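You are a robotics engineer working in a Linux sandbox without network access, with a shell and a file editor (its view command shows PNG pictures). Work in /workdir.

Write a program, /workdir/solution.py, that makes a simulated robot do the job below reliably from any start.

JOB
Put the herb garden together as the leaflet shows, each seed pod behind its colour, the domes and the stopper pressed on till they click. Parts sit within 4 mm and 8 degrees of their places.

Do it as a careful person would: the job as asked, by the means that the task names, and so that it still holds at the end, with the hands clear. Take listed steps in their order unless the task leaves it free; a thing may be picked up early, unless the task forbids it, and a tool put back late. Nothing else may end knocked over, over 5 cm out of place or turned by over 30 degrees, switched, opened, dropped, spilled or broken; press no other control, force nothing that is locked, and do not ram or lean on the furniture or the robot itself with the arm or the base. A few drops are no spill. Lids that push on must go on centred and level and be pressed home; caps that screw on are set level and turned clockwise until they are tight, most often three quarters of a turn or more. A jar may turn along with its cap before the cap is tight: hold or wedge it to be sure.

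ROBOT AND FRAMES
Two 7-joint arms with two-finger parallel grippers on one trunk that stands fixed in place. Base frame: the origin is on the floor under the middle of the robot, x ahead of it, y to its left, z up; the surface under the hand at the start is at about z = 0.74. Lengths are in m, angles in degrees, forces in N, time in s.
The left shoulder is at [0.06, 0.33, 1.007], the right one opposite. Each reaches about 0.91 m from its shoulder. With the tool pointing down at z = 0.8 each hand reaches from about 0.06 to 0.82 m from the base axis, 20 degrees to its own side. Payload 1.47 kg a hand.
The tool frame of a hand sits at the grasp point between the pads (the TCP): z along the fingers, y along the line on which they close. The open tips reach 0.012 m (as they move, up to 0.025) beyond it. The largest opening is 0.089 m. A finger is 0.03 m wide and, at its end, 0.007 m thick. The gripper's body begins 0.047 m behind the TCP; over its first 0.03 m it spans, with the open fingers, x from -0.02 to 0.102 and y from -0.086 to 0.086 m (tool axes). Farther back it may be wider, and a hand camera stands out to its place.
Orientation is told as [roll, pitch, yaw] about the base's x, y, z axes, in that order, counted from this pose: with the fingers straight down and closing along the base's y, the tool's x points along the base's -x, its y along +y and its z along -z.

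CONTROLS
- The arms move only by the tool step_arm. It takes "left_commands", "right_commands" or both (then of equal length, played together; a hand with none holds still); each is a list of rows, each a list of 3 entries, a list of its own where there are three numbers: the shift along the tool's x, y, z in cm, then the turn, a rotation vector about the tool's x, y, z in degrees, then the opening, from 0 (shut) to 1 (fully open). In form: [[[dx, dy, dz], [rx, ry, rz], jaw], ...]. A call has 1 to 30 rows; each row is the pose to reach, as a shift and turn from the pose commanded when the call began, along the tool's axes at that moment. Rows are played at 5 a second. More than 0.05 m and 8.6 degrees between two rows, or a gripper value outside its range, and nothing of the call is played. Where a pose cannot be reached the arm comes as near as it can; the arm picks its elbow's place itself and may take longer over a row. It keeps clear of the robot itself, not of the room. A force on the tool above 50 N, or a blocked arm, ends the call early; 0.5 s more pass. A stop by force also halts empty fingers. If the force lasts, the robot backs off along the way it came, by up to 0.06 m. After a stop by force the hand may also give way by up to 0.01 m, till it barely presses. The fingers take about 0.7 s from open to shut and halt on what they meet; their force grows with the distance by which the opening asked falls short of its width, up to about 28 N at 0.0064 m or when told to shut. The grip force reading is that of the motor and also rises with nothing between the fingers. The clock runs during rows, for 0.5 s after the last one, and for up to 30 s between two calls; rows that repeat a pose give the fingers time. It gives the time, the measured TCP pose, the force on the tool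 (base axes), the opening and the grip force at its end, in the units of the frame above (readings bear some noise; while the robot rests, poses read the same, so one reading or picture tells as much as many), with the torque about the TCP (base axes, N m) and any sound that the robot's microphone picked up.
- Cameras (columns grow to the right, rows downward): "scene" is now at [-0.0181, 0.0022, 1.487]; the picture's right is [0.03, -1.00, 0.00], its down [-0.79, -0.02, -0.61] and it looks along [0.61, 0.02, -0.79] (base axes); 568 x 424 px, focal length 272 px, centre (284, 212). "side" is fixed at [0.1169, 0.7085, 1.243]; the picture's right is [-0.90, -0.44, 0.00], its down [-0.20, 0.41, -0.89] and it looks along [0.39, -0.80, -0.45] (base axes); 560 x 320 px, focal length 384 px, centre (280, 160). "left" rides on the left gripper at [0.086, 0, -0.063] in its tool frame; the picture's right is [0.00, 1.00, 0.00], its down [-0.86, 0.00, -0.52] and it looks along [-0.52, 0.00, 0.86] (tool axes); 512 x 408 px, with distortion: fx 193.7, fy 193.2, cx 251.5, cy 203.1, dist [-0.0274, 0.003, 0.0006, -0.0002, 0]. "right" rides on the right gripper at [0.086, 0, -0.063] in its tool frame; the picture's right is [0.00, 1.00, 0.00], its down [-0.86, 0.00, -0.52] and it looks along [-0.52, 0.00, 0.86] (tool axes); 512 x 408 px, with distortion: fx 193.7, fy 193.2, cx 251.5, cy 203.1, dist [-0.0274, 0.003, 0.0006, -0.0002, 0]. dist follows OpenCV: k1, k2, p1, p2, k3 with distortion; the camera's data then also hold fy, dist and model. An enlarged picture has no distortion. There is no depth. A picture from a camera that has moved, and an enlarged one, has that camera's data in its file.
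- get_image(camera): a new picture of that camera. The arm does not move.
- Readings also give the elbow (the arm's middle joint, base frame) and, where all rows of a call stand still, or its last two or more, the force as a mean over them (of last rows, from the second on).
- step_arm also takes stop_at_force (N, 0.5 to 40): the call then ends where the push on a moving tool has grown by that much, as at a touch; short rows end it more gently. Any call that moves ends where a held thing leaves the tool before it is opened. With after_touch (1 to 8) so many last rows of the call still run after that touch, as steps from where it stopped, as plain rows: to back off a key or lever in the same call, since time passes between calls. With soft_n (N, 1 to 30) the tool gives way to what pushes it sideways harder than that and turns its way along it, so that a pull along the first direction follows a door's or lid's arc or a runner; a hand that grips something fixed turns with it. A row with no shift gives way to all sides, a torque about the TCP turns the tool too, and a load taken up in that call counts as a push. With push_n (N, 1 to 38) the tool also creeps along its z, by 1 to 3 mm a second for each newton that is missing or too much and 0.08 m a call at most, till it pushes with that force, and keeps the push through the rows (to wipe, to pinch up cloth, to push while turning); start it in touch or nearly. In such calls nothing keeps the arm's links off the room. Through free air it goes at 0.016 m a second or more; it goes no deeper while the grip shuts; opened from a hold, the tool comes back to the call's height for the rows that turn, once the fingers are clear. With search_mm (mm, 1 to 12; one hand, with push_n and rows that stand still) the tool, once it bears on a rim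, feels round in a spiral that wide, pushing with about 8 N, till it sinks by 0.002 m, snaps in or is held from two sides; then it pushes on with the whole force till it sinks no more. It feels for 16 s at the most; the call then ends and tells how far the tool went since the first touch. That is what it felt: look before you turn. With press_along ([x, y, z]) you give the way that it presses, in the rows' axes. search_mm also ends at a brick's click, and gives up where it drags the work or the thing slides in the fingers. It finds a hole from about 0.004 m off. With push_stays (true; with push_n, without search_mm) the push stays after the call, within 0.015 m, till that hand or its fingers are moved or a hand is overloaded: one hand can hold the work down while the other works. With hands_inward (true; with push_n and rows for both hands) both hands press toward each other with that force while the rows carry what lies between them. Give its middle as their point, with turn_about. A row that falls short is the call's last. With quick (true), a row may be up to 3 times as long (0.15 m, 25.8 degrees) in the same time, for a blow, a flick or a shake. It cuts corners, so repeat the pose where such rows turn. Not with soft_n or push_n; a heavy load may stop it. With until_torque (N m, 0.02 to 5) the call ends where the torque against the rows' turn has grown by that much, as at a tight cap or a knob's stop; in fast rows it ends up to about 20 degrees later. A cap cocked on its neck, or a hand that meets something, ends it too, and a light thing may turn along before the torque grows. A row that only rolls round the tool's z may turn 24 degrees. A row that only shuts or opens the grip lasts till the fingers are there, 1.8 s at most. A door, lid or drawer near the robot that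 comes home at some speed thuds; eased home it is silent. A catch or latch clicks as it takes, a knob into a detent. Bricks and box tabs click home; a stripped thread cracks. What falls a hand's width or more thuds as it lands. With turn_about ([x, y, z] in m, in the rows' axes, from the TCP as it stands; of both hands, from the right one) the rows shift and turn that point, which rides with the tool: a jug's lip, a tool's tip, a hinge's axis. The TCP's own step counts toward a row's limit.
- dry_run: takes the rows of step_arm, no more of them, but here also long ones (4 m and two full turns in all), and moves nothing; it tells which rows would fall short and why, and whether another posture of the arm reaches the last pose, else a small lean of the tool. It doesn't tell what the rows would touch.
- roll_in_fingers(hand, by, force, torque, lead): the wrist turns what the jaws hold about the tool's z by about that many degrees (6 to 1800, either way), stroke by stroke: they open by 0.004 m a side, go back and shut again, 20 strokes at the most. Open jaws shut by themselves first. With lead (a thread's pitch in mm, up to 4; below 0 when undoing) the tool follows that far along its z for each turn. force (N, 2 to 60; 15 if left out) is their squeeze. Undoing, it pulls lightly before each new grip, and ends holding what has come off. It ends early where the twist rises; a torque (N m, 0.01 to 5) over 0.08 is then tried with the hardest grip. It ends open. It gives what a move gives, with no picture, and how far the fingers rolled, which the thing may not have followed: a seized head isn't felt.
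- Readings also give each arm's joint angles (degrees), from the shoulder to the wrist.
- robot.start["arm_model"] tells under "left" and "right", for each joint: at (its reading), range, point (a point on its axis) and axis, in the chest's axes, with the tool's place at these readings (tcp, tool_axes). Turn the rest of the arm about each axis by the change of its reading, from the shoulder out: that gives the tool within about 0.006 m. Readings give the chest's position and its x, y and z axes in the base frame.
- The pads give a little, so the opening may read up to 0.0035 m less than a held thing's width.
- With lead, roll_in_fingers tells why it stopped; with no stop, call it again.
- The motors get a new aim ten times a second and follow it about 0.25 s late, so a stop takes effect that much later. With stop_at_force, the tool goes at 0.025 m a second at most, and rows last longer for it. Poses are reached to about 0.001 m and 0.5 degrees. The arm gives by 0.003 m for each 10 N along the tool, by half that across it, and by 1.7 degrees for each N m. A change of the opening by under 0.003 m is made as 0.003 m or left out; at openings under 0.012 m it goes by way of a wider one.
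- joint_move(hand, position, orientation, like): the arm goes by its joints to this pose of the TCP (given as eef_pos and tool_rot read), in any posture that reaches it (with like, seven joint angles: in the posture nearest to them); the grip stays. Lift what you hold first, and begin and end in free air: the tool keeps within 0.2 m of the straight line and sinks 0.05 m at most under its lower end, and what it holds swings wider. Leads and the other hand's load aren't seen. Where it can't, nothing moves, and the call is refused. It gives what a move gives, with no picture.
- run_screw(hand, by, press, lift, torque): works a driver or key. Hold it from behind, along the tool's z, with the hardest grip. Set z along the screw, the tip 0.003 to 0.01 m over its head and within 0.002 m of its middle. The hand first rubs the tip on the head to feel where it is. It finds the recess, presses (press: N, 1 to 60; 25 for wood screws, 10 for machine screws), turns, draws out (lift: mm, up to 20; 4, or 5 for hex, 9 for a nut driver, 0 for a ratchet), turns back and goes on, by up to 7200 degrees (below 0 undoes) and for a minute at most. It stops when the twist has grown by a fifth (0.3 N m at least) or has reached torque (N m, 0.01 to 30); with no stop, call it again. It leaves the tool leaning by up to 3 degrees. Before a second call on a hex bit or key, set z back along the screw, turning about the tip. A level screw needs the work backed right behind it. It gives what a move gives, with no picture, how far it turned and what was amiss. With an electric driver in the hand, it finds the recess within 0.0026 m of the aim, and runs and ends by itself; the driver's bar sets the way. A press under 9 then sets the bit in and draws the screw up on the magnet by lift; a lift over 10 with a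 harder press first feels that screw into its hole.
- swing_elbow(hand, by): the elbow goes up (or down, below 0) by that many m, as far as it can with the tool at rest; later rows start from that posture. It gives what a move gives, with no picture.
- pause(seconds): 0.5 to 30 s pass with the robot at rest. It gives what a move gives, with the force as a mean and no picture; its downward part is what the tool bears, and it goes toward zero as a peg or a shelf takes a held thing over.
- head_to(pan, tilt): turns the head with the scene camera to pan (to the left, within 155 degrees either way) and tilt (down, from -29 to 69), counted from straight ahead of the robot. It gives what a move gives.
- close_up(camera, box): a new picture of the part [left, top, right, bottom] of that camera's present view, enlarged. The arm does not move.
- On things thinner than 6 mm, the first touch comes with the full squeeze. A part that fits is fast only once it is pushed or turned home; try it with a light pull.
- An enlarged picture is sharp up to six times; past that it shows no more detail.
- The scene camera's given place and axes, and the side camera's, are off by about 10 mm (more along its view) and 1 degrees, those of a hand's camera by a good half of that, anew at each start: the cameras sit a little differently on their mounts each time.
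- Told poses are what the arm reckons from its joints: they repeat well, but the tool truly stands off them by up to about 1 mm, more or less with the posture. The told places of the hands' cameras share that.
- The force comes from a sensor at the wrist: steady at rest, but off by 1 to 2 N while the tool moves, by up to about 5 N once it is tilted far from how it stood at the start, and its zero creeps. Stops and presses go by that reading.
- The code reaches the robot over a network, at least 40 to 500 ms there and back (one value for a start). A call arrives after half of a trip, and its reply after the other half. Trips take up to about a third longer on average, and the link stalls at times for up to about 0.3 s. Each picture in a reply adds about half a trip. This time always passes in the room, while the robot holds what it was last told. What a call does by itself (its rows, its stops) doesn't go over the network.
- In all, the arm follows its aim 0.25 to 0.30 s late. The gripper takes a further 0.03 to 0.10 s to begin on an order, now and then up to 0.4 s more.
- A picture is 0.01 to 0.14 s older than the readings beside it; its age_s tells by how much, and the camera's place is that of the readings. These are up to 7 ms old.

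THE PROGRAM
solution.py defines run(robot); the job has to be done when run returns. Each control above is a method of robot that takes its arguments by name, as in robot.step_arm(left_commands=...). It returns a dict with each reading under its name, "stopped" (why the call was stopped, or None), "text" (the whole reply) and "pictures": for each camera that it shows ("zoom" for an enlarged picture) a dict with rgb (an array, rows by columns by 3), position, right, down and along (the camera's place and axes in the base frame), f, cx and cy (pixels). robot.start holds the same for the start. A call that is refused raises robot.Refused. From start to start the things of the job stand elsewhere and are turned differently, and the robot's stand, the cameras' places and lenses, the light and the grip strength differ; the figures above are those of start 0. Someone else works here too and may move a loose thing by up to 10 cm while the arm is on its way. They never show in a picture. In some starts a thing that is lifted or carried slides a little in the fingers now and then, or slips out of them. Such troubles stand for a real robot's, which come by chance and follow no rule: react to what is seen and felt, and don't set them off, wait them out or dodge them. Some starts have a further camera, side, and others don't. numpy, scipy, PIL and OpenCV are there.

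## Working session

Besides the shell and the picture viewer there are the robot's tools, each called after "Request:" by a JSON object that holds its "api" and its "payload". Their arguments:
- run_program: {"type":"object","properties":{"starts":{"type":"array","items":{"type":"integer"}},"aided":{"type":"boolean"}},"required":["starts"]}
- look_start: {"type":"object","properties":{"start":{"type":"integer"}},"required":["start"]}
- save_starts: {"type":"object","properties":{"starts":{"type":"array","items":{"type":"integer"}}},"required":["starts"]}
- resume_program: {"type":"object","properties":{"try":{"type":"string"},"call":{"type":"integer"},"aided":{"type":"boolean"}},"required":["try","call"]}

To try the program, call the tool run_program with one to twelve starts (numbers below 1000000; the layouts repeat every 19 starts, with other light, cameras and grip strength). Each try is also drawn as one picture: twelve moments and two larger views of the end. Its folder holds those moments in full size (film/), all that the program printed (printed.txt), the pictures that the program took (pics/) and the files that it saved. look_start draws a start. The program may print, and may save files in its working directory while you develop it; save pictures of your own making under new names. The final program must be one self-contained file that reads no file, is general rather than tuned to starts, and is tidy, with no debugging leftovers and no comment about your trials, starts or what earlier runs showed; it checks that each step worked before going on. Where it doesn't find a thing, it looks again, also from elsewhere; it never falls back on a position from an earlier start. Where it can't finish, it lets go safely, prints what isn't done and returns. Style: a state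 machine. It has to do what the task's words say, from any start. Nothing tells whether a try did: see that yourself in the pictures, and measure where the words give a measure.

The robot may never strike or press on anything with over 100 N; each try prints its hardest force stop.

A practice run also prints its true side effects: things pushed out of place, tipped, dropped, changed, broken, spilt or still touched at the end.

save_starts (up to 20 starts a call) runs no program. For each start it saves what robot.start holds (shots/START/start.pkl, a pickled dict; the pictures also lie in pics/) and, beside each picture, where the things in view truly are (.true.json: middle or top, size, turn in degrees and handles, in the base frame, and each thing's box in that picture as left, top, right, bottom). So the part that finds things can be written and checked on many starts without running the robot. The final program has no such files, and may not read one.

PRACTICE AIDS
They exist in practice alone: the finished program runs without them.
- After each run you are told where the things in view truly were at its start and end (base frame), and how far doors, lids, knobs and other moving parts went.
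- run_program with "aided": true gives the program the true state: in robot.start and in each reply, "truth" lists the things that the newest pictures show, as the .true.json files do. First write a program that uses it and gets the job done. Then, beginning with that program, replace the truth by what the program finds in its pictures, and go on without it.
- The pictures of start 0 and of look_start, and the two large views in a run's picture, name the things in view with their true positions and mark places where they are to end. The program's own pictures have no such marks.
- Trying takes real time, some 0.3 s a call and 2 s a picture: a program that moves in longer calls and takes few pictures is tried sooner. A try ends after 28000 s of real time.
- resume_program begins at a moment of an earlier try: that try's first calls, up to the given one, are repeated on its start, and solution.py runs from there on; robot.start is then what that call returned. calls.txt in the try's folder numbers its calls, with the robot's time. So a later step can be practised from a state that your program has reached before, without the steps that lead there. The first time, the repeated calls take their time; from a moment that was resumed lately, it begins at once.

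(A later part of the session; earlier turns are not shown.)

View /workdir/runs/065_start177/film.png

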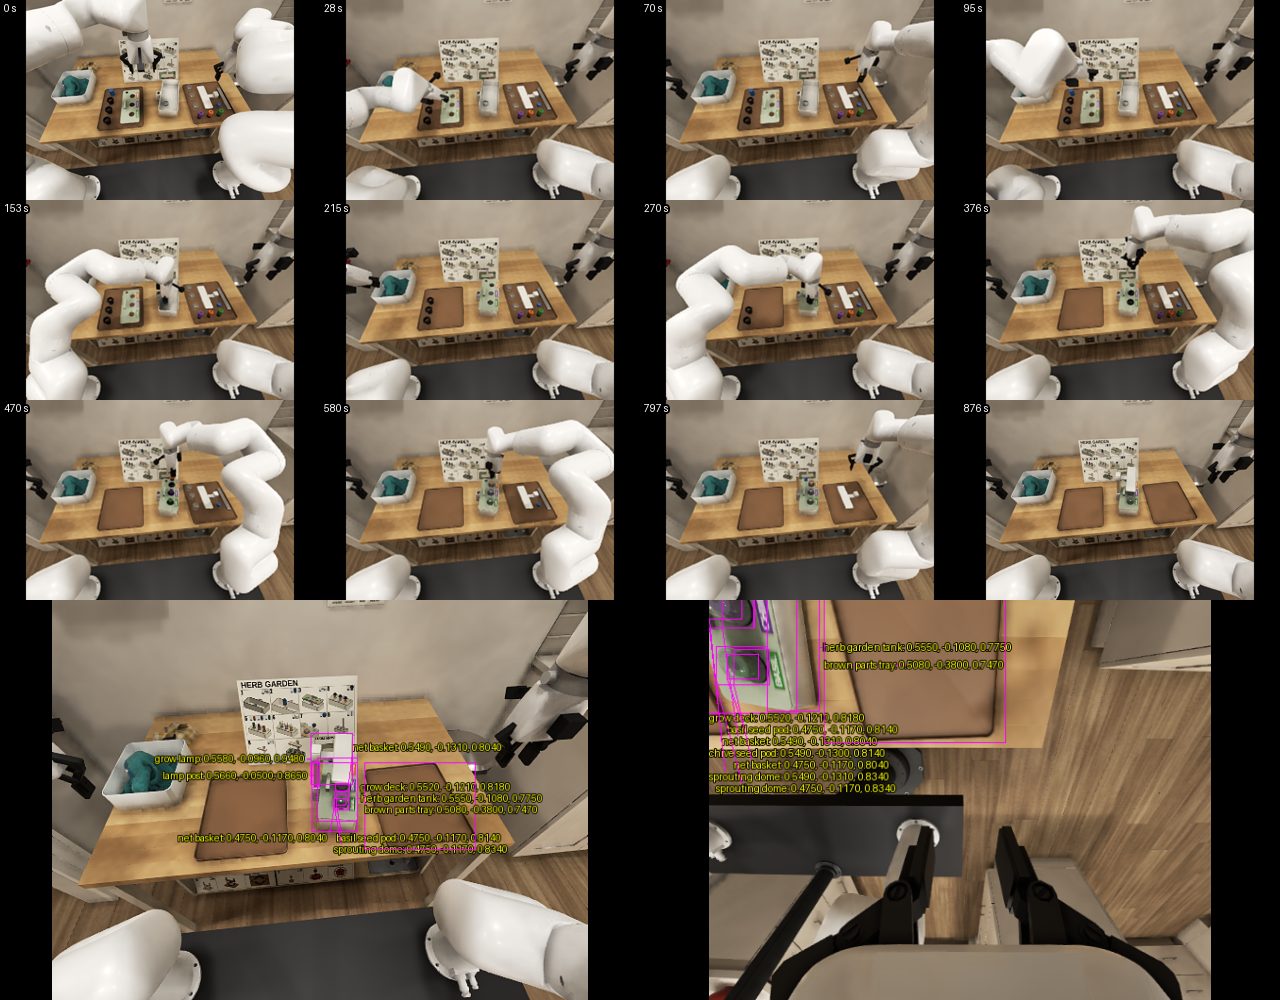

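Request:
{"api": "run_program", "payload": {"starts": [184,185,186,187,188,189,190,191]}}

```text
start 184: the program ran to its end; ended at 649 s after 411 calls; force stops 0; side effects: none; picture: runs/066_start184/film.png
truly, at the start (base frame, m): herb garden tank middle [0.523, -0.053, 0.775], turned 35.0 degrees; filter cartridge middle [0.648, 0.331, 0.77], turned -89.0 degrees; grow deck middle [0.537, 0.197, 0.76], turned 1.0 degrees; net basket middle [0.421, 0.329, 0.766], turned -89.0 degrees; basil seed pod middle [0.401, -0.403, 0.772], turned -88.0 degrees; net basket middle [0.497, 0.329, 0.766], turned -89.0 degrees; chive seed pod middle [0.396, -0.278, 0.772], turned -88.0 degrees; net basket middle [0.573, 0.33, 0.766], turned -89.0 degrees; thyme seed pod middle [0.398, -0.34, 0.772], turned -88.0 degrees; lamp post middle [0.526, -0.48, 0.752], turned -88.0 degrees; grow lamp middle [0.552, -0.388, 0.761], turned -178.0 degrees; sprouting dome middle [0.64, -0.265, 0.761], turned -88.0 degrees; sprouting dome middle [0.563, -0.268, 0.761], turned -88.0 degrees; sprouting dome middle [0.473, -0.272, 0.761], turned -88.0 degrees; filler stopper middle [0.472, -0.428, 0.755], turned -88.0 degrees; brown parts tray middle [0.521, -0.368, 0.747], turned -88.0 degrees
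truly, at the end (base frame, m): herb garden tank middle [0.526, -0.05, 0.775], turned 35.0 degrees; filter cartridge middle [0.491, -0.065, 0.773], turned -144.0 degrees; grow deck middle [0.533, -0.062, 0.818], turned 35.0 degrees; net basket middle [0.6, -0.028, 0.804], turned -129.0 degrees; basil seed pod middle [0.477, -0.113, 0.814], turned -53.0 degrees; net basket middle [0.538, -0.071, 0.804], turned -131.0 degrees; chive seed pod middle [0.538, -0.071, 0.814], turned -83.0 degrees; net basket middle [0.476, -0.113, 0.804], turned -146.0 degrees; thyme seed pod middle [0.6, -0.028, 0.814], turned -53.0 degrees; lamp post middle [0.492, -0.002, 0.865], turned 35.0 degrees; grow lamp middle [0.519, -0.04, 0.948], turned 35.0 degrees; sprouting dome middle [0.6, -0.028, 0.834], turned -68.0 degrees; sprouting dome middle [0.538, -0.071, 0.834], turned -70.0 degrees; sprouting dome middle [0.476, -0.113, 0.834], turned -68.0 degrees; filler stopper middle [0.608, 0.027, 0.817], turned -68.0 degrees; brown parts tray middle [0.521, -0.368, 0.747], turned -88.0 degrees
The herb garden is put together.

start 185: the program ran to its end; ended at 986 s after 515 calls; force stops 0; side effects: none; picture: runs/066_start185/film.png
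truly, at the start (base frame, m): herb garden tank middle [0.665, 0.029, 0.775], turned -162.0 degrees; filter cartridge middle [0.735, 0.431, 0.77], turned -87.0 degrees; grow deck middle [0.63, 0.292, 0.76], turned 3.0 degrees; net basket middle [0.508, 0.418, 0.766], turned -87.0 degrees; basil seed pod middle [0.491, -0.283, 0.772], turned -94.0 degrees; net basket middle [0.584, 0.423, 0.766], turned -87.0 degrees; chive seed pod middle [0.499, -0.158, 0.772], turned -94.0 degrees; net basket middle [0.66, 0.427, 0.766], turned -87.0 degrees; thyme seed pod middle [0.495, -0.22, 0.772], turned -94.0 degrees; lamp post middle [0.607, -0.373, 0.752], turned -94.0 degrees; grow lamp middle [0.643, -0.284, 0.761], turned 176.0 degrees; sprouting dome middle [0.743, -0.172, 0.761], turned -94.0 degrees; sprouting dome middle [0.666, -0.166, 0.761], turned -94.0 degrees; sprouting dome middle [0.576, -0.16, 0.761], turned -94.0 degrees; filler stopper middle [0.559, -0.315, 0.755], turned -94.0 degrees; brown parts tray middle [0.615, -0.261, 0.747], turned -94.0 degrees
truly, at the end (base frame, m): herb garden tank middle [0.674, 0.029, 0.775], turned -162.0 degrees; filter cartridge middle [0.712, 0.032, 0.773], turned -158.0 degrees; grow deck middle [0.669, 0.041, 0.818], turned -162.0 degrees; net basket middle [0.666, 0.051, 0.804], turned -128.0 degrees; basil seed pod middle [0.737, 0.075, 0.814], turned -61.0 degrees; net basket middle [0.737, 0.074, 0.804], turned -129.0 degrees; chive seed pod middle [0.666, 0.05, 0.814], turned -76.0 degrees; net basket middle [0.594, 0.028, 0.804], turned -100.0 degrees; thyme seed pod middle [0.595, 0.028, 0.814], turned -76.0 degrees; lamp post middle [0.692, -0.027, 0.865], turned 18.0 degrees; grow lamp middle [0.678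, 0.018, 0.948], turned -162.0 degrees; sprouting dome middle [0.594, 0.028, 0.834], turned -75.0 degrees; sprouting dome middle [0.666, 0.051, 0.834], turned -76.0 degrees; sprouting dome middle [0.737, 0.074, 0.834], turned -76.0 degrees; filler stopper middle [0.572, -0.023, 0.817], turned -105.0 degrees
chive dome: the fingers met something on their way down
post: no hand can take the part to its place
The herb garden is put together.

start 186: the program ran to its end; ended at 773 s after 451 calls; force stops 0; side effects: none; picture: runs/066_start186/film.png
truly, at the start (base frame, m): herb garden tank middle [0.602, -0.02, 0.775], turned 17.0 degrees; filter cartridge middle [0.682, 0.427, 0.77], turned -86.0 degrees; grow deck middle [0.579, 0.287, 0.76], turned 4.0 degrees; net basket middle [0.456, 0.413, 0.766], turned -86.0 degrees; basil seed pod middle [0.47, -0.329, 0.772], turned -88.0 degrees; net basket middle [0.532, 0.418, 0.766], turned -86.0 degrees; chive seed pod middle [0.466, -0.204, 0.772], turned -88.0 degrees; net basket middle [0.608, 0.422, 0.766], turned -86.0 degrees; thyme seed pod middle [0.468, -0.266, 0.772], turned -88.0 degrees; lamp post middle [0.595, -0.407, 0.752], turned -88.0 degrees; grow lamp middle [0.622, -0.315, 0.761], turned -178.0 degrees; sprouting dome middle [0.728, -0.21, 0.761], turned 76.0 degrees; sprouting dome middle [0.614, -0.191, 0.761], turned -115.0 degrees; sprouting dome middle [0.528, -0.218, 0.761], turned 78.0 degrees; filler stopper middle [0.541, -0.355, 0.755], turned -88.0 degrees; brown parts tray middle [0.591, -0.295, 0.747], turned -88.0 degrees
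truly, at the end (base frame, m): herb garden tank middle [0.605, -0.016, 0.775], turned 17.0 degrees; filter cartridge middle [0.568, -0.02, 0.774], turned -55.0 degrees; grow deck middle [0.608, -0.029, 0.818], turned 17.0 degrees; net basket middle [0.538, -0.06, 0.804], turned -163.0 degrees; basil seed pod middle [0.538, -0.06, 0.814], turned -72.0 degrees; net basket middle [0.61, -0.039, 0.804], turned -149.0 degrees; chive seed pod middle [0.61, -0.038, 0.814], turned -74.0 degrees; net basket middle [0.682, -0.016, 0.804], turned -132.0 degrees; thyme seed pod middle [0.681, -0.016, 0.814], turned -71.0 degrees; lamp post middle [0.588, 0.04, 0.865], turned -163.0 degrees; grow lamp middle [0.602, -0.004, 0.948], turned 17.0 degrees; sprouting dome middle [0.682, -0.016, 0.834], turned 78.0 degrees; sprouting dome middle [0.538, -0.06, 0.834], turned -102.0 degrees; sprouting dome middle [0.61, -0.039, 0.834], turned 95.0 degrees; filler stopper middle [0.706, 0.034, 0.817], turned -98.0 degrees; brown parts tray middle [0.576, 0.342, 0.747], turned -86.0 degrees
filter: the fingers met something on their way down
The herb garden is put together.

start 187: the program ran to its end; ended at 687 s after 451 calls; force stops 0; side effects: none; picture: runs/066_start187/film.png
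truly, at the start (base frame, m): herb garden tank middle [0.531, 0.058, 0.775], turned -174.0 degrees; filter cartridge middle [0.635, 0.401, 0.77], turned -88.0 degrees; grow deck middle [0.528, 0.264, 0.76], turned 2.0 degrees; net basket middle [0.408, 0.393, 0.766], turned -88.0 degrees; basil seed pod middle [0.385, -0.299, 0.772], turned -92.0 degrees; net basket middle [0.484, 0.396, 0.766], turned -88.0 degrees; chive seed pod middle [0.389, -0.174, 0.772], turned -92.0 degrees; net basket middle [0.56, 0.399, 0.766], turned -88.0 degrees; thyme seed pod middle [0.387, -0.236, 0.772], turned -92.0 degrees; lamp post middle [0.504, -0.385, 0.752], turned -92.0 degrees; grow lamp middle [0.537, -0.295, 0.761], turned 178.0 degrees; sprouting dome middle [0.633, -0.18, 0.761], turned -92.0 degrees; sprouting dome middle [0.556, -0.177, 0.761], turned -92.0 degrees; sprouting dome middle [0.466, -0.174, 0.761], turned -92.0 degrees; filler stopper middle [0.454, -0.33, 0.755], turned -92.0 degrees; brown parts tray middle [0.508, -0.273, 0.747], turned -92.0 degrees
truly, at the end (base frame, m): herb garden tank middle [0.542, 0.058, 0.775], turned -175.0 degrees; filter cartridge middle [0.58, 0.052, 0.773], turned -129.0 degrees; grow deck middle [0.54, 0.071, 0.818], turned -175.0 degrees; net basket middle [0.465, 0.074, 0.804], turned -130.0 degrees; basil seed pod middle [0.614, 0.087, 0.814], turned -102.0 degrees; net basket middle [0.613, 0.088, 0.804], turned -115.0 degrees; chive seed pod middle [0.539, 0.08, 0.814], turned -57.0 degrees; net basket middle [0.539, 0.08, 0.804], turned -130.0 degrees; thyme seed pod middle [0.464, 0.073, 0.814], turned -57.0 degrees; lamp post middle [0.547, 0.0, 0.865], turned -175.0 degrees; grow lamp middle [0.543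, 0.046, 0.948], turned -175.0 degrees; sprouting dome middle [0.539, 0.08, 0.834], turned -56.0 degrees; sprouting dome middle [0.465, 0.074, 0.834], turned -57.0 degrees; sprouting dome middle [0.613, 0.088, 0.834], turned -72.0 degrees; filler stopper middle [0.431, 0.031, 0.817], turned -102.0 degrees; brown parts tray middle [0.526, 0.319, 0.747], turned -88.0 degrees
basil basket: the part is not where it was
The herb garden is put together.

start 188: the program ran to its end; ended at 634 s after 414 calls; force stops 0; side effects: none; picture: runs/066_start188/film.png
truly, at the start (base frame, m): herb garden tank middle [0.528, 0.089, 0.775], turned 2.0 degrees; filter cartridge middle [0.643, 0.46, 0.77], turned -91.0 degrees; grow deck middle [0.529, 0.33, 0.76], turned -1.0 degrees; net basket middle [0.416, 0.465, 0.766], turned -91.0 degrees; basil seed pod middle [0.41, -0.255, 0.772], turned -90.0 degrees; net basket middle [0.492, 0.463, 0.766], turned -91.0 degrees; chive seed pod middle [0.41, -0.13, 0.772], turned -90.0 degrees; net basket middle [0.568, 0.462, 0.766], turned -91.0 degrees; thyme seed pod middle [0.41, -0.192, 0.772], turned -90.0 degrees; lamp post middle [0.532, -0.337, 0.752], turned -90.0 degrees; grow lamp middle [0.562, -0.246, 0.761], turned 180.0 degrees; sprouting dome middle [0.654, -0.127, 0.761], turned -90.0 degrees; sprouting dome middle [0.587, -0.114, 0.761], turned -148.0 degrees; sprouting dome middle [0.487, -0.127, 0.761], turned -90.0 degrees; filler stopper middle [0.48, -0.283, 0.755], turned -90.0 degrees; brown parts tray middle [0.532, -0.225, 0.747], turned -90.0 degrees
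truly, at the end (base frame, m): herb garden tank middle [0.532, 0.092, 0.775], turned 3.0 degrees; filter cartridge middle [0.495, 0.098, 0.773], turned -148.0 degrees; grow deck middle [0.532, 0.078, 0.818], turned 3.0 degrees; net basket middle [0.457, 0.065, 0.804], turned -163.0 degrees; basil seed pod middle [0.458, 0.065, 0.814], turned -57.0 degrees; net basket middle [0.531, 0.068, 0.804], turned -165.0 degrees; chive seed pod middle [0.532, 0.068, 0.814], turned -77.0 degrees; net basket middle [0.607, 0.072, 0.804], turned -132.0 degrees; thyme seed pod middle [0.607, 0.071, 0.814], turned -57.0 degrees; lamp post middle [0.528, 0.151, 0.865], turned -177.0 degrees; grow lamp middle [0.531, 0.104, 0.948], turned 3.0 degrees; sprouting dome middle [0.607, 0.072, 0.834], turned -102.0 degrees; sprouting dome middle [0.531, 0.068, 0.834], turned -71.0 degrees; sprouting dome middle [0.457, 0.065, 0.834], turned -72.0 degrees; filler stopper middle [0.642, 0.115, 0.817], turned -133.0 degrees; brown parts tray middle [0.53, 0.385, 0.747], turned -91.0 degrees
The herb garden is put together.

start 189: the program ran to its end; ended at 731 s after 457 calls; force stops 0; side effects: none; picture: runs/066_start189/film.png
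truly, at the start (base frame, m): herb garden tank middle [0.52, 0.058, 0.775], turned -1.0 degrees; filter cartridge middle [0.649, 0.422, 0.77], turned -91.0 degrees; grow deck middle [0.535, 0.291, 0.76], turned -1.0 degrees; net basket middle [0.422, 0.425, 0.766], turned -91.0 degrees; basil seed pod middle [0.41, -0.255, 0.772], turned -90.0 degrees; net basket middle [0.498, 0.424, 0.766], turned -91.0 degrees; chive seed pod middle [0.41, -0.13, 0.772], turned -90.0 degrees; net basket middle [0.574, 0.423, 0.766], turned -91.0 degrees; thyme seed pod middle [0.41, -0.192, 0.772], turned -90.0 degrees; lamp post middle [0.532, -0.337, 0.752], turned -90.0 degrees; grow lamp middle [0.562, -0.246, 0.761], turned 180.0 degrees; sprouting dome middle [0.654, -0.127, 0.761], turned -90.0 degrees; sprouting dome middle [0.582, -0.114, 0.761], turned -45.0 degrees; sprouting dome middle [0.487, -0.127, 0.761], turned -90.0 degrees; filler stopper middle [0.48, -0.283, 0.755], turned -90.0 degrees; brown parts tray middle [0.532, -0.225, 0.747], turned -90.0 degrees
truly, at the end (base frame, m): herb garden tank middle [0.527, 0.058, 0.775], turned 0.0 degrees; filter cartridge middle [0.491, 0.067, 0.773], turned 180.0 degrees; grow deck middle [0.526, 0.044, 0.818], turned 0.0 degrees; net basket middle [0.601, 0.033, 0.804], turned -135.0 degrees; basil seed pod middle [0.451, 0.035, 0.814], turned -61.0 degrees; net basket middle [0.451, 0.035, 0.804], turned -179.0 degrees; chive seed pod middle [0.525, 0.034, 0.814], turned -76.0 degrees; net basket middle [0.526, 0.035, 0.804], turned -136.0 degrees; thyme seed pod middle [0.601, 0.032, 0.814], turned -61.0 degrees; lamp post middle [0.528, 0.117, 0.865], turned 180.0 degrees; grow lamp middle [0.528, 0.07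, 0.948], turned 0.0 degrees; sprouting dome middle [0.526, 0.035, 0.834], turned -53.0 degrees; sprouting dome middle [0.601, 0.033, 0.834], turned -31.0 degrees; sprouting dome middle [0.451, 0.035, 0.834], turned -76.0 degrees; filler stopper middle [0.639, 0.074, 0.817], turned -91.0 degrees; brown parts tray middle [0.536, 0.346, 0.747], turned -91.0 degrees
filter: the part is not where it was
The herb garden is put together.

start 190: the program ran to its end; ended at 756 s after 448 calls; force stops 0; side effects: none; picture: runs/066_start190/film.png
truly, at the start (base frame, m): herb garden tank middle [0.582, -0.07, 0.775], turned -90.0 degrees; filter cartridge middle [0.623, 0.33, 0.77], turned -87.0 degrees; grow deck middle [0.519, 0.191, 0.76], turned 3.0 degrees; net basket middle [0.396, 0.317, 0.766], turned -87.0 degrees; basil seed pod middle [0.388, -0.4, 0.772], turned -91.0 degrees; net basket middle [0.472, 0.321, 0.766], turned -87.0 degrees; chive seed pod middle [0.389, -0.275, 0.772], turned -91.0 degrees; net basket middle [0.548, 0.326, 0.766], turned -87.0 degrees; thyme seed pod middle [0.388, -0.337, 0.772], turned -91.0 degrees; lamp post middle [0.509, -0.484, 0.752], turned -91.0 degrees; grow lamp middle [0.54, -0.393, 0.761], turned 179.0 degrees; sprouting dome middle [0.633, -0.275, 0.761], turned -91.0 degrees; sprouting dome middle [0.556, -0.274, 0.761], turned -91.0 degrees; sprouting dome middle [0.466, -0.273, 0.761], turned -91.0 degrees; filler stopper middle [0.457, -0.429, 0.755], turned -91.0 degrees; brown parts tray middle [0.51, -0.372, 0.747], turned -91.0 degrees
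truly, at the end (base frame, m): herb garden tank middle [0.589, -0.071, 0.775], turned -89.0 degrees; filter cartridge middle [0.597, -0.033, 0.773], turned -131.0 degrees; grow deck middle [0.575, -0.071, 0.818], turned -89.0 degrees; net basket middle [0.565, -0.145, 0.804], turned -26.0 degrees; basil seed pod middle [0.563, 0.004, 0.814], turned -46.0 degrees; net basket middle [0.563, 0.004, 0.804], turned -118.0 degrees; chive seed pod middle [0.565, -0.071, 0.814], turned -75.0 degrees; net basket middle [0.564, -0.071, 0.804], turned -103.0 degrees; thyme seed pod middle [0.566, -0.146, 0.814], turned -75.0 degrees; lamp post middle [0.648, -0.069, 0.865], turned 91.0 degrees; grow lamp middle [0.601, -0.07, 0.948], turned -89.0 degrees; sprouting dome middle [0.564, -0.071, 0.834], turned -59.0 degrees; sprouting dome middle [0.565, -0.145, 0.834], turned -75.0 degrees; sprouting dome middle [0.563, 0.004, 0.834], turned -59.0 degrees; filler stopper middle [0.608, -0.182, 0.817], turned -60.0 degrees; brown parts tray middle [0.51, -0.372, 0.747], turned -91.0 degrees
filter: the fingers met something on their way down
The herb garden is put together.

start 191: the program ran to its end; ended at 684 s after 416 calls; force stops 0; side effects: none; picture: runs/066_start191/film.png
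truly, at the start (base frame, m): herb garden tank middle [0.504, 0.152, 0.775], turned 22.0 degrees; filter cartridge middle [0.649, 0.527, 0.77], turned -88.0 degrees; grow deck middle [0.541, 0.39, 0.76], turned 2.0 degrees; net basket middle [0.422, 0.519, 0.766], turned -88.0 degrees; basil seed pod middle [0.411, -0.224, 0.772], turned -85.0 degrees; net basket middle [0.498, 0.522, 0.766], turned -88.0 degrees; chive seed pod middle [0.4, -0.099, 0.772], turned -85.0 degrees; net basket middle [0.574, 0.524, 0.766], turned -88.0 degrees; thyme seed pod middle [0.406, -0.161, 0.772], turned -85.0 degrees; lamp post middle [0.54, -0.294, 0.752], turned -85.0 degrees; grow lamp middle [0.562, -0.201, 0.761], turned -175.0 degrees; sprouting dome middle [0.643, -0.074, 0.761], turned -85.0 degrees; sprouting dome middle [0.566, -0.081, 0.761], turned -85.0 degrees; sprouting dome middle [0.476, -0.089, 0.761], turned -85.0 degrees; filler stopper middle [0.483, -0.245, 0.755], turned -85.0 degrees; brown parts tray middle [0.53, -0.183, 0.747], turned -85.0 degrees
truly, at the end (base frame, m): herb garden tank middle [0.51, 0.153, 0.775], turned 22.0 degrees; filter cartridge middle [0.473, 0.146, 0.773], turned -149.0 degrees; grow deck middle [0.515, 0.14, 0.818], turned 23.0 degrees; net basket middle [0.449, 0.102, 0.804], turned -157.0 degrees; basil seed pod middle [0.449, 0.101, 0.814], turned -61.0 degrees; net basket middle [0.518, 0.13, 0.804], turned -143.0 degrees; chive seed pod middle [0.517, 0.13, 0.814], turned -64.0 degrees; net basket middle [0.587, 0.16, 0.804], turned -94.0 degrees; thyme seed pod middle [0.586, 0.159, 0.814], turned -48.0 degrees; lamp post middle [0.488, 0.207, 0.865], turned 22.0 degrees; grow lamp middle [0.506, 0.164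, 0.948], turned 22.0 degrees; sprouting dome middle [0.587, 0.16, 0.834], turned -62.0 degrees; sprouting dome middle [0.518, 0.13, 0.834], turned -63.0 degrees; sprouting dome middle [0.449, 0.102, 0.834], turned -62.0 degrees; filler stopper middle [0.606, 0.212, 0.817], turned 43.0 degrees; brown parts tray middle [0.539, 0.445, 0.747], turned -88.0 degrees
The herb garden is put together.
```

```bash
cd /workdir && cat > /tmp/j66.txt <<'E'
184;526 -50 775 35;491 -65 773;533 -62 818 35;600 -28 804;477 -113 814;538 -71 804;538 -71 814;476 -113 804;600 -28 814;492 -2 865 35;519 -40 948 35;600 -28 834;538 -71 834;476 -113 834;608 27 817
185;674 29 775 -162;712 32 773;669 41 818 -162;666 51 804;737 75 814;737 74 804;666 50 814;594 28 804;595 28 814;692 -27 865 18;678 18 948 -162;594 28 834;666 51 834;737 74 834;572 -23 817
186;605 -16 775 17;568 -20 774;608 -29 818 17;538 -60 804;538 -60 814;610 -39 804;610 -38 814;682 -16 804;681 -16 814;588 40 865 -163;602 -4 948 17;682 -16 834;538 -60 834;610 -39 834;706 34 817
187;542 58 775 -175;580 52 773;540 71 818 -175;465 74 804;614 87 814;613 88 804;539 80 814;539 80 804;464 73 814;547 0 865 -175;543 46 948 -175;539 80 834;465 74 834;613 88 834;431 31 817
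188;532 92 775 3;495 98 773;532 78 818 3;457 65 804;458 65 814;531 68 804;532 68 814;607 72 804;607 71 814;528 151 865 -177;531 104 948 3;607 72 834;531 68 834;457 65 834;642 115 817
189;527 58 775 0;491 67 773;526 44 818 0;601 33 804;451 35 814;451 35 804;525 34 814;526 35 804;601 32 814;528 117 865 180;528 70 948 0;526 35 834;601 33 834;451 35 834;639 74 817
190;589 -71 775 -89;597 -33 773;575 -71 818 -89;565 -145 804;563 4 814;563 4 804;565 -71 814;564 -71 804;566 -146 814;648 -69 865 91;601 -70 948 -89;564 -71 834;565 -145 834;563 4 834;608 -182 817
191;510 153 775 22;473 146 773;515 140 818 23;449 102 804;449 101 814;518 130 804;517 130 814;587 160 804;586 159 814;488 207 865 22;506 164 948 22;587 160 834;518 130 834;449 102 834;606 212 817
E
python3 dev/judge.py /tmp/j66.txt; md5sum solution.py dev/core.py runs/066_start185/solution.py runs/065_start176/solution.py
```

```text
184 worst chive [-2.2 -0.4  0. ] 2.2 mm lamp [ 0.  -1.6  0. ] yaws [0.0, 0.0, 0.0]
185 worst lamp [-0.4 -2.1  0. ] 2.1 mm lamp [-0.4 -2.1  0. ] yaws [0.0, 0.0, 0.0]
186 worst thyme [-2.3  1.5  0. ] 2.8 mm lamp [ 0.6 -1.4  0. ] yaws [0.0, 0.0, 0.0]
187 worst thyme [1.4 2.  0. ] 2.4 mm lamp [ 0.  -1.8  0. ] yaws [0.0, 0.0, 0.0]
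188 worst basket1 [-2.3 -0.2  0. ] 2.3 mm lamp [-0.4 -1.8  0. ] yaws [0.0, 0.0, 0.0]
189 worst thyme [-1.  -2.3  0. ] 2.5 mm lamp [ 1.  -1.8  0. ] yaws [0.0, 0.0, 0.0]
190 worst basket2 [-1.4 -1.6  0. ] 2.1 mm lamp [-0.8 -1.8  0. ] yaws [0.0, 0.0, 0.0]
191 worst thyme [-2.3  0.8  0. ] 2.4 mm lamp [ 0.4 -2.1  0. ] yaws [1.0, 0.0, 0.0]
3ea33aec867eb094fa73cb6a37bf980c  solution.py
3ea33aec867eb094fa73cb6a37bf980c  dev/core.py
3ea33aec867eb094fa73cb6a37bf980c  runs/066_start185/solution.py
3ea33aec867eb094fa73cb6a37bf980c  runs/065_start176/solution.py
```

View /workdir/runs/066_start185/film.png

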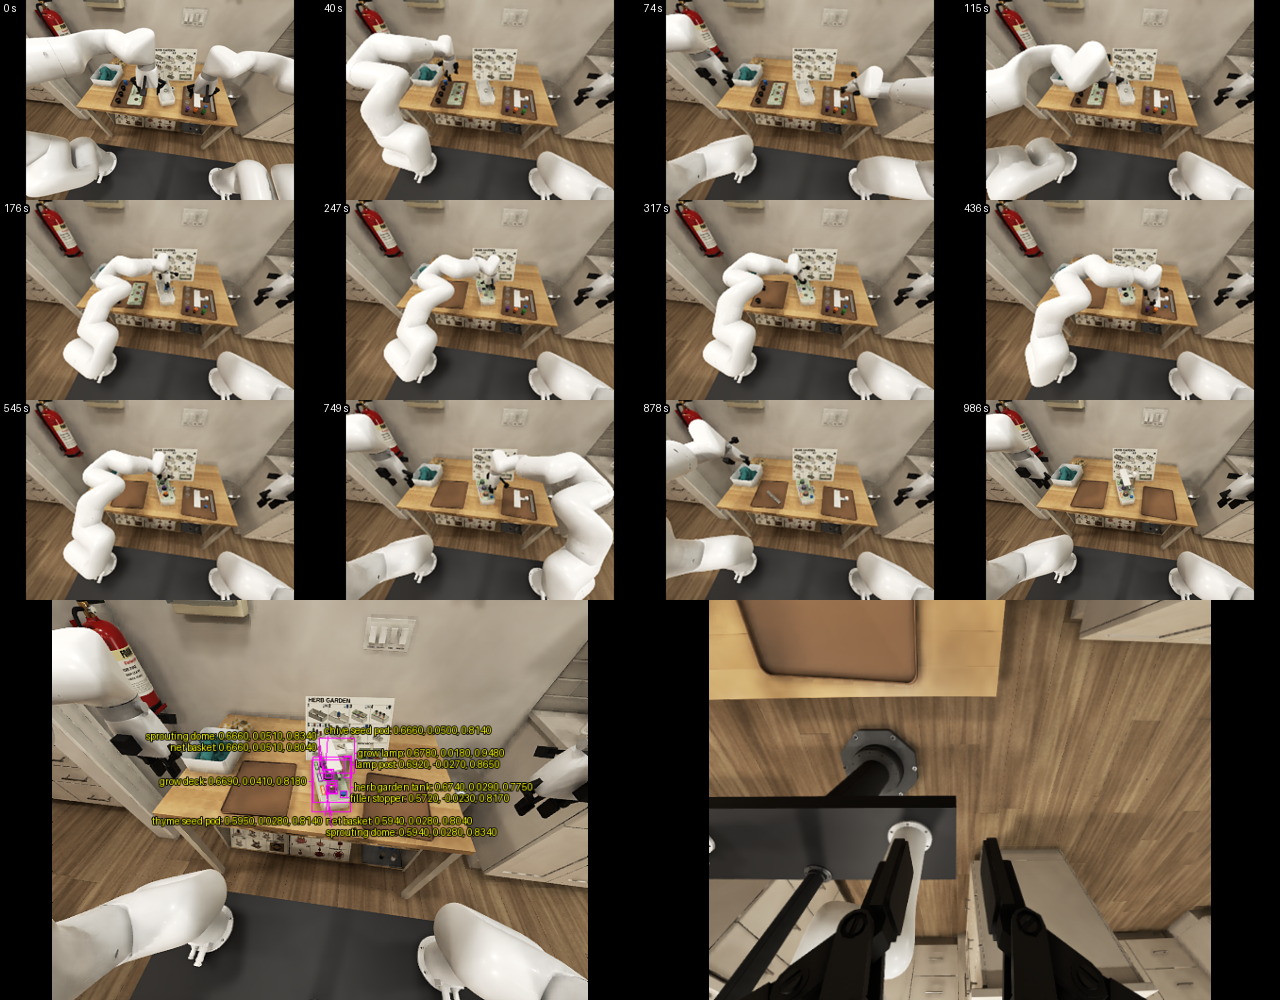

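```bash
cd /workdir && grep -nEi 'open\(|pickle|imread|imwrite|\.save|truth|np\.load|debug|trial|start [0-9]|earlier run|TODO|XXX' solution.py; echo ---; grep -n '^import\|^from' solution.py; echo ---; grep -n 'print(' solution.py; echo ---; python3 -m pyflakes solution.py 2>&1 | head; sed -n 1,30p solution.py; echo ---; head -5 runs/066_start186/calls.txt | cut -c1-250; for r in 066_start186 066_start190 066_start185; do echo == $r; grep -nic click runs/$r/calls.txt; grep -ni 'stop' runs/$r/calls.txt | cut -c1-200 | head -5; done; grep -n -B12 -A6 'the fingers met something' solution.py
```

```text
708:            trials = self.change + 0.01 * np.vstack([np.zeros(6), np.diag(self.spread)])
709:            gaps = np.hstack([((self.pixels(view, points, trials) - found) * normals).sum(-1) / span
807:            trials = np.vstack([best, best + shrink * step * random.normal(size=(200, 4))])
808:            trial_scores = patch_score(views, layers, rest, trials)
809:            best = trials[trial_scores.argmax()]
810:        found.append((trial_scores.max(), flat_pose(*best) @ rest.pose))
886:                trials = (poses[:, None] @ nudge(pose(shape.middle), changes)).reshape(-1, 4, 4)
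887:                scores = (self.fill(trials) - 0.7 * self.fill(trials, beside=True)).reshape(len(poses), -1)
888:                poses = trials[len(changes) * np.arange(len(poses)) + scores.argmax(1)]
---
10:import contextlib
11:import enum
12:import functools
13:import itertools
14:import math
16:import cv2
17:import numpy as np
18:from scipy import ndimage, optimize, spatial
19:from scipy.spatial.transform import Rotation
---
1389:                print(f"{self.seat.name if self.seat else 'start'}: {problem}")
1807:        print("Not done: " + ", ".join(undone) if undone else "The herb garden is put together.")
---
python3.13: No module named pyflakes
"""Puts the herb garden together as its leaflet shows.

The hand cameras are first calibrated on a part of the kit.  All parts are found by their colours and
measured by fitting their outlines to enlarged pictures.  For each step of the leaflet (filter, deck,
baskets, seed pods behind their labels, domes, stopper, post, lamp) a hand takes the part, lines it up
with its place in the same pictures, lowers it by touch, presses it home and checks how it sits.
`Gardener` is the state machine; a step that goes wrong raises `Setback` and is taken up again.
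"""

import contextlib
import enum
import functools
import itertools
import math

import cv2
import numpy as np
from scipy import ndimage, optimize, spatial
from scipy.spatial.transform import Rotation

# ----------------------------------------------------------------------------------------------
# Geometry.  Poses are 4 x 4 matrices; lengths are in metres and angles in degrees.
# ----------------------------------------------------------------------------------------------

MM = 0.001
UP = np.array([0.0, 0.0, 1.0])


def pose(position=(0, 0, 0), axes=None):
    matrix = np.eye(4)
---
1 3.2 s joint_move
2 4.6 s step_arm
3 8.3 s joint_move
4 9.6 s step_arm
5 9.8 s close_up
== 066_start186
0
== 066_start190
0
== 066_start185
0
1610-        return State.GRASP
1611-
1612-    def grasp(self):
1613-        """Comes down round the part, looks whether it is still there, takes it and lifts it.
1614-
1615-        After setbacks it makes do with a shallow hold.  A part that is stuck in its own place stays there.
1616-        """
1617-        hand, thing = self.hand, self.thing
1618-        target = thing.pose @ self.grip.tool
1619-        hand.move(raised(target, min(self.HOVER, thing.top - TABLE + 6 * MM)), rest=0)
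1620-        if hand.lower(target[2, 3], 4):
1621-            if hand.height > target[2, 3] + (2.5 if self.setbacks < 2 else 7) * MM:
1622:                raise Setback("the fingers met something on their way down")
1623-            hand.move(raised(hand.pose, MM), rest=2)
1624-        if self.locate(2) > 4 * MM:
1625-            raise Setback("the part is not between the fingers")
1626-        idle = hand.force
1627-        hand.move(jaw=0, rest=2)
1628-        if abs(hand.opening - self.grip.width) > 3 * MM:
```

```bash
cd /workdir && grep -n -i 'click' solution.py; echo ---; cat runs/065_start*/printed.txt runs/066_start*/printed.txt | sed 's/^[a-z ]*: //' | sort | uniq -c; ls -l solution.py; md5sum solution.py
```

```text
507:    may be let go to slide home, or else is pushed home with `force`, and may click.  In its place it
511:    def __init__(self, name, kind, place, host, depth, free, slack, force=0, clicks=False, slant=5, gap=5):
514:        self.force, self.clicks, self.slant = force, clicks, slant
525:        *[Seat(f"{herb} dome", "dome", (*hole, 77.5), f"{herb} basket", 8.5, 4.5, 4.5, force=21, clicks=True)
527:        Seat("stopper", "stopper", (*FILLER, 66), "deck", 8.8, 4.5, 4.5, force=21, clicks=True),
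1007:        self.jaw, self.held_width, self.clicked = FULL_OPENING, 0.0, False
1034:        self.clicked |= any(word in str(reply.get("heard")) for word in ("snap", "click"))
1377:        self.home = False       # whether the part has clicked or been felt to be home
1632:        hand.held_width, hand.clicked, self.misses = hand.opening, False, 0
1706:        elif seat.force and not hand.clicked:
1714:        self.presses, self.home = 0, self.hand.clicked or not self.seat.force
1725:        felt, fast = self.presses and self.home, self.hand.clicked or self.stuck
1747:        """Presses on the part with the shut finger tips until it clicks, or is felt to be home."""
1761:                self.home = hand.clicked if self.seat.clicks else hand.height < target[2, 3] + 1.5 * MM
---
     16 The herb garden is put together.
      1 no hand can take the part to its place
      3 the fingers met something on their way down
      7 the part is not where it was
      1 the part slipped out of the fingers
-rw-r--r-- 1 agent agent 94797 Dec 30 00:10 solution.py
3ea33aec867eb094fa73cb6a37bf980c  solution.py
```

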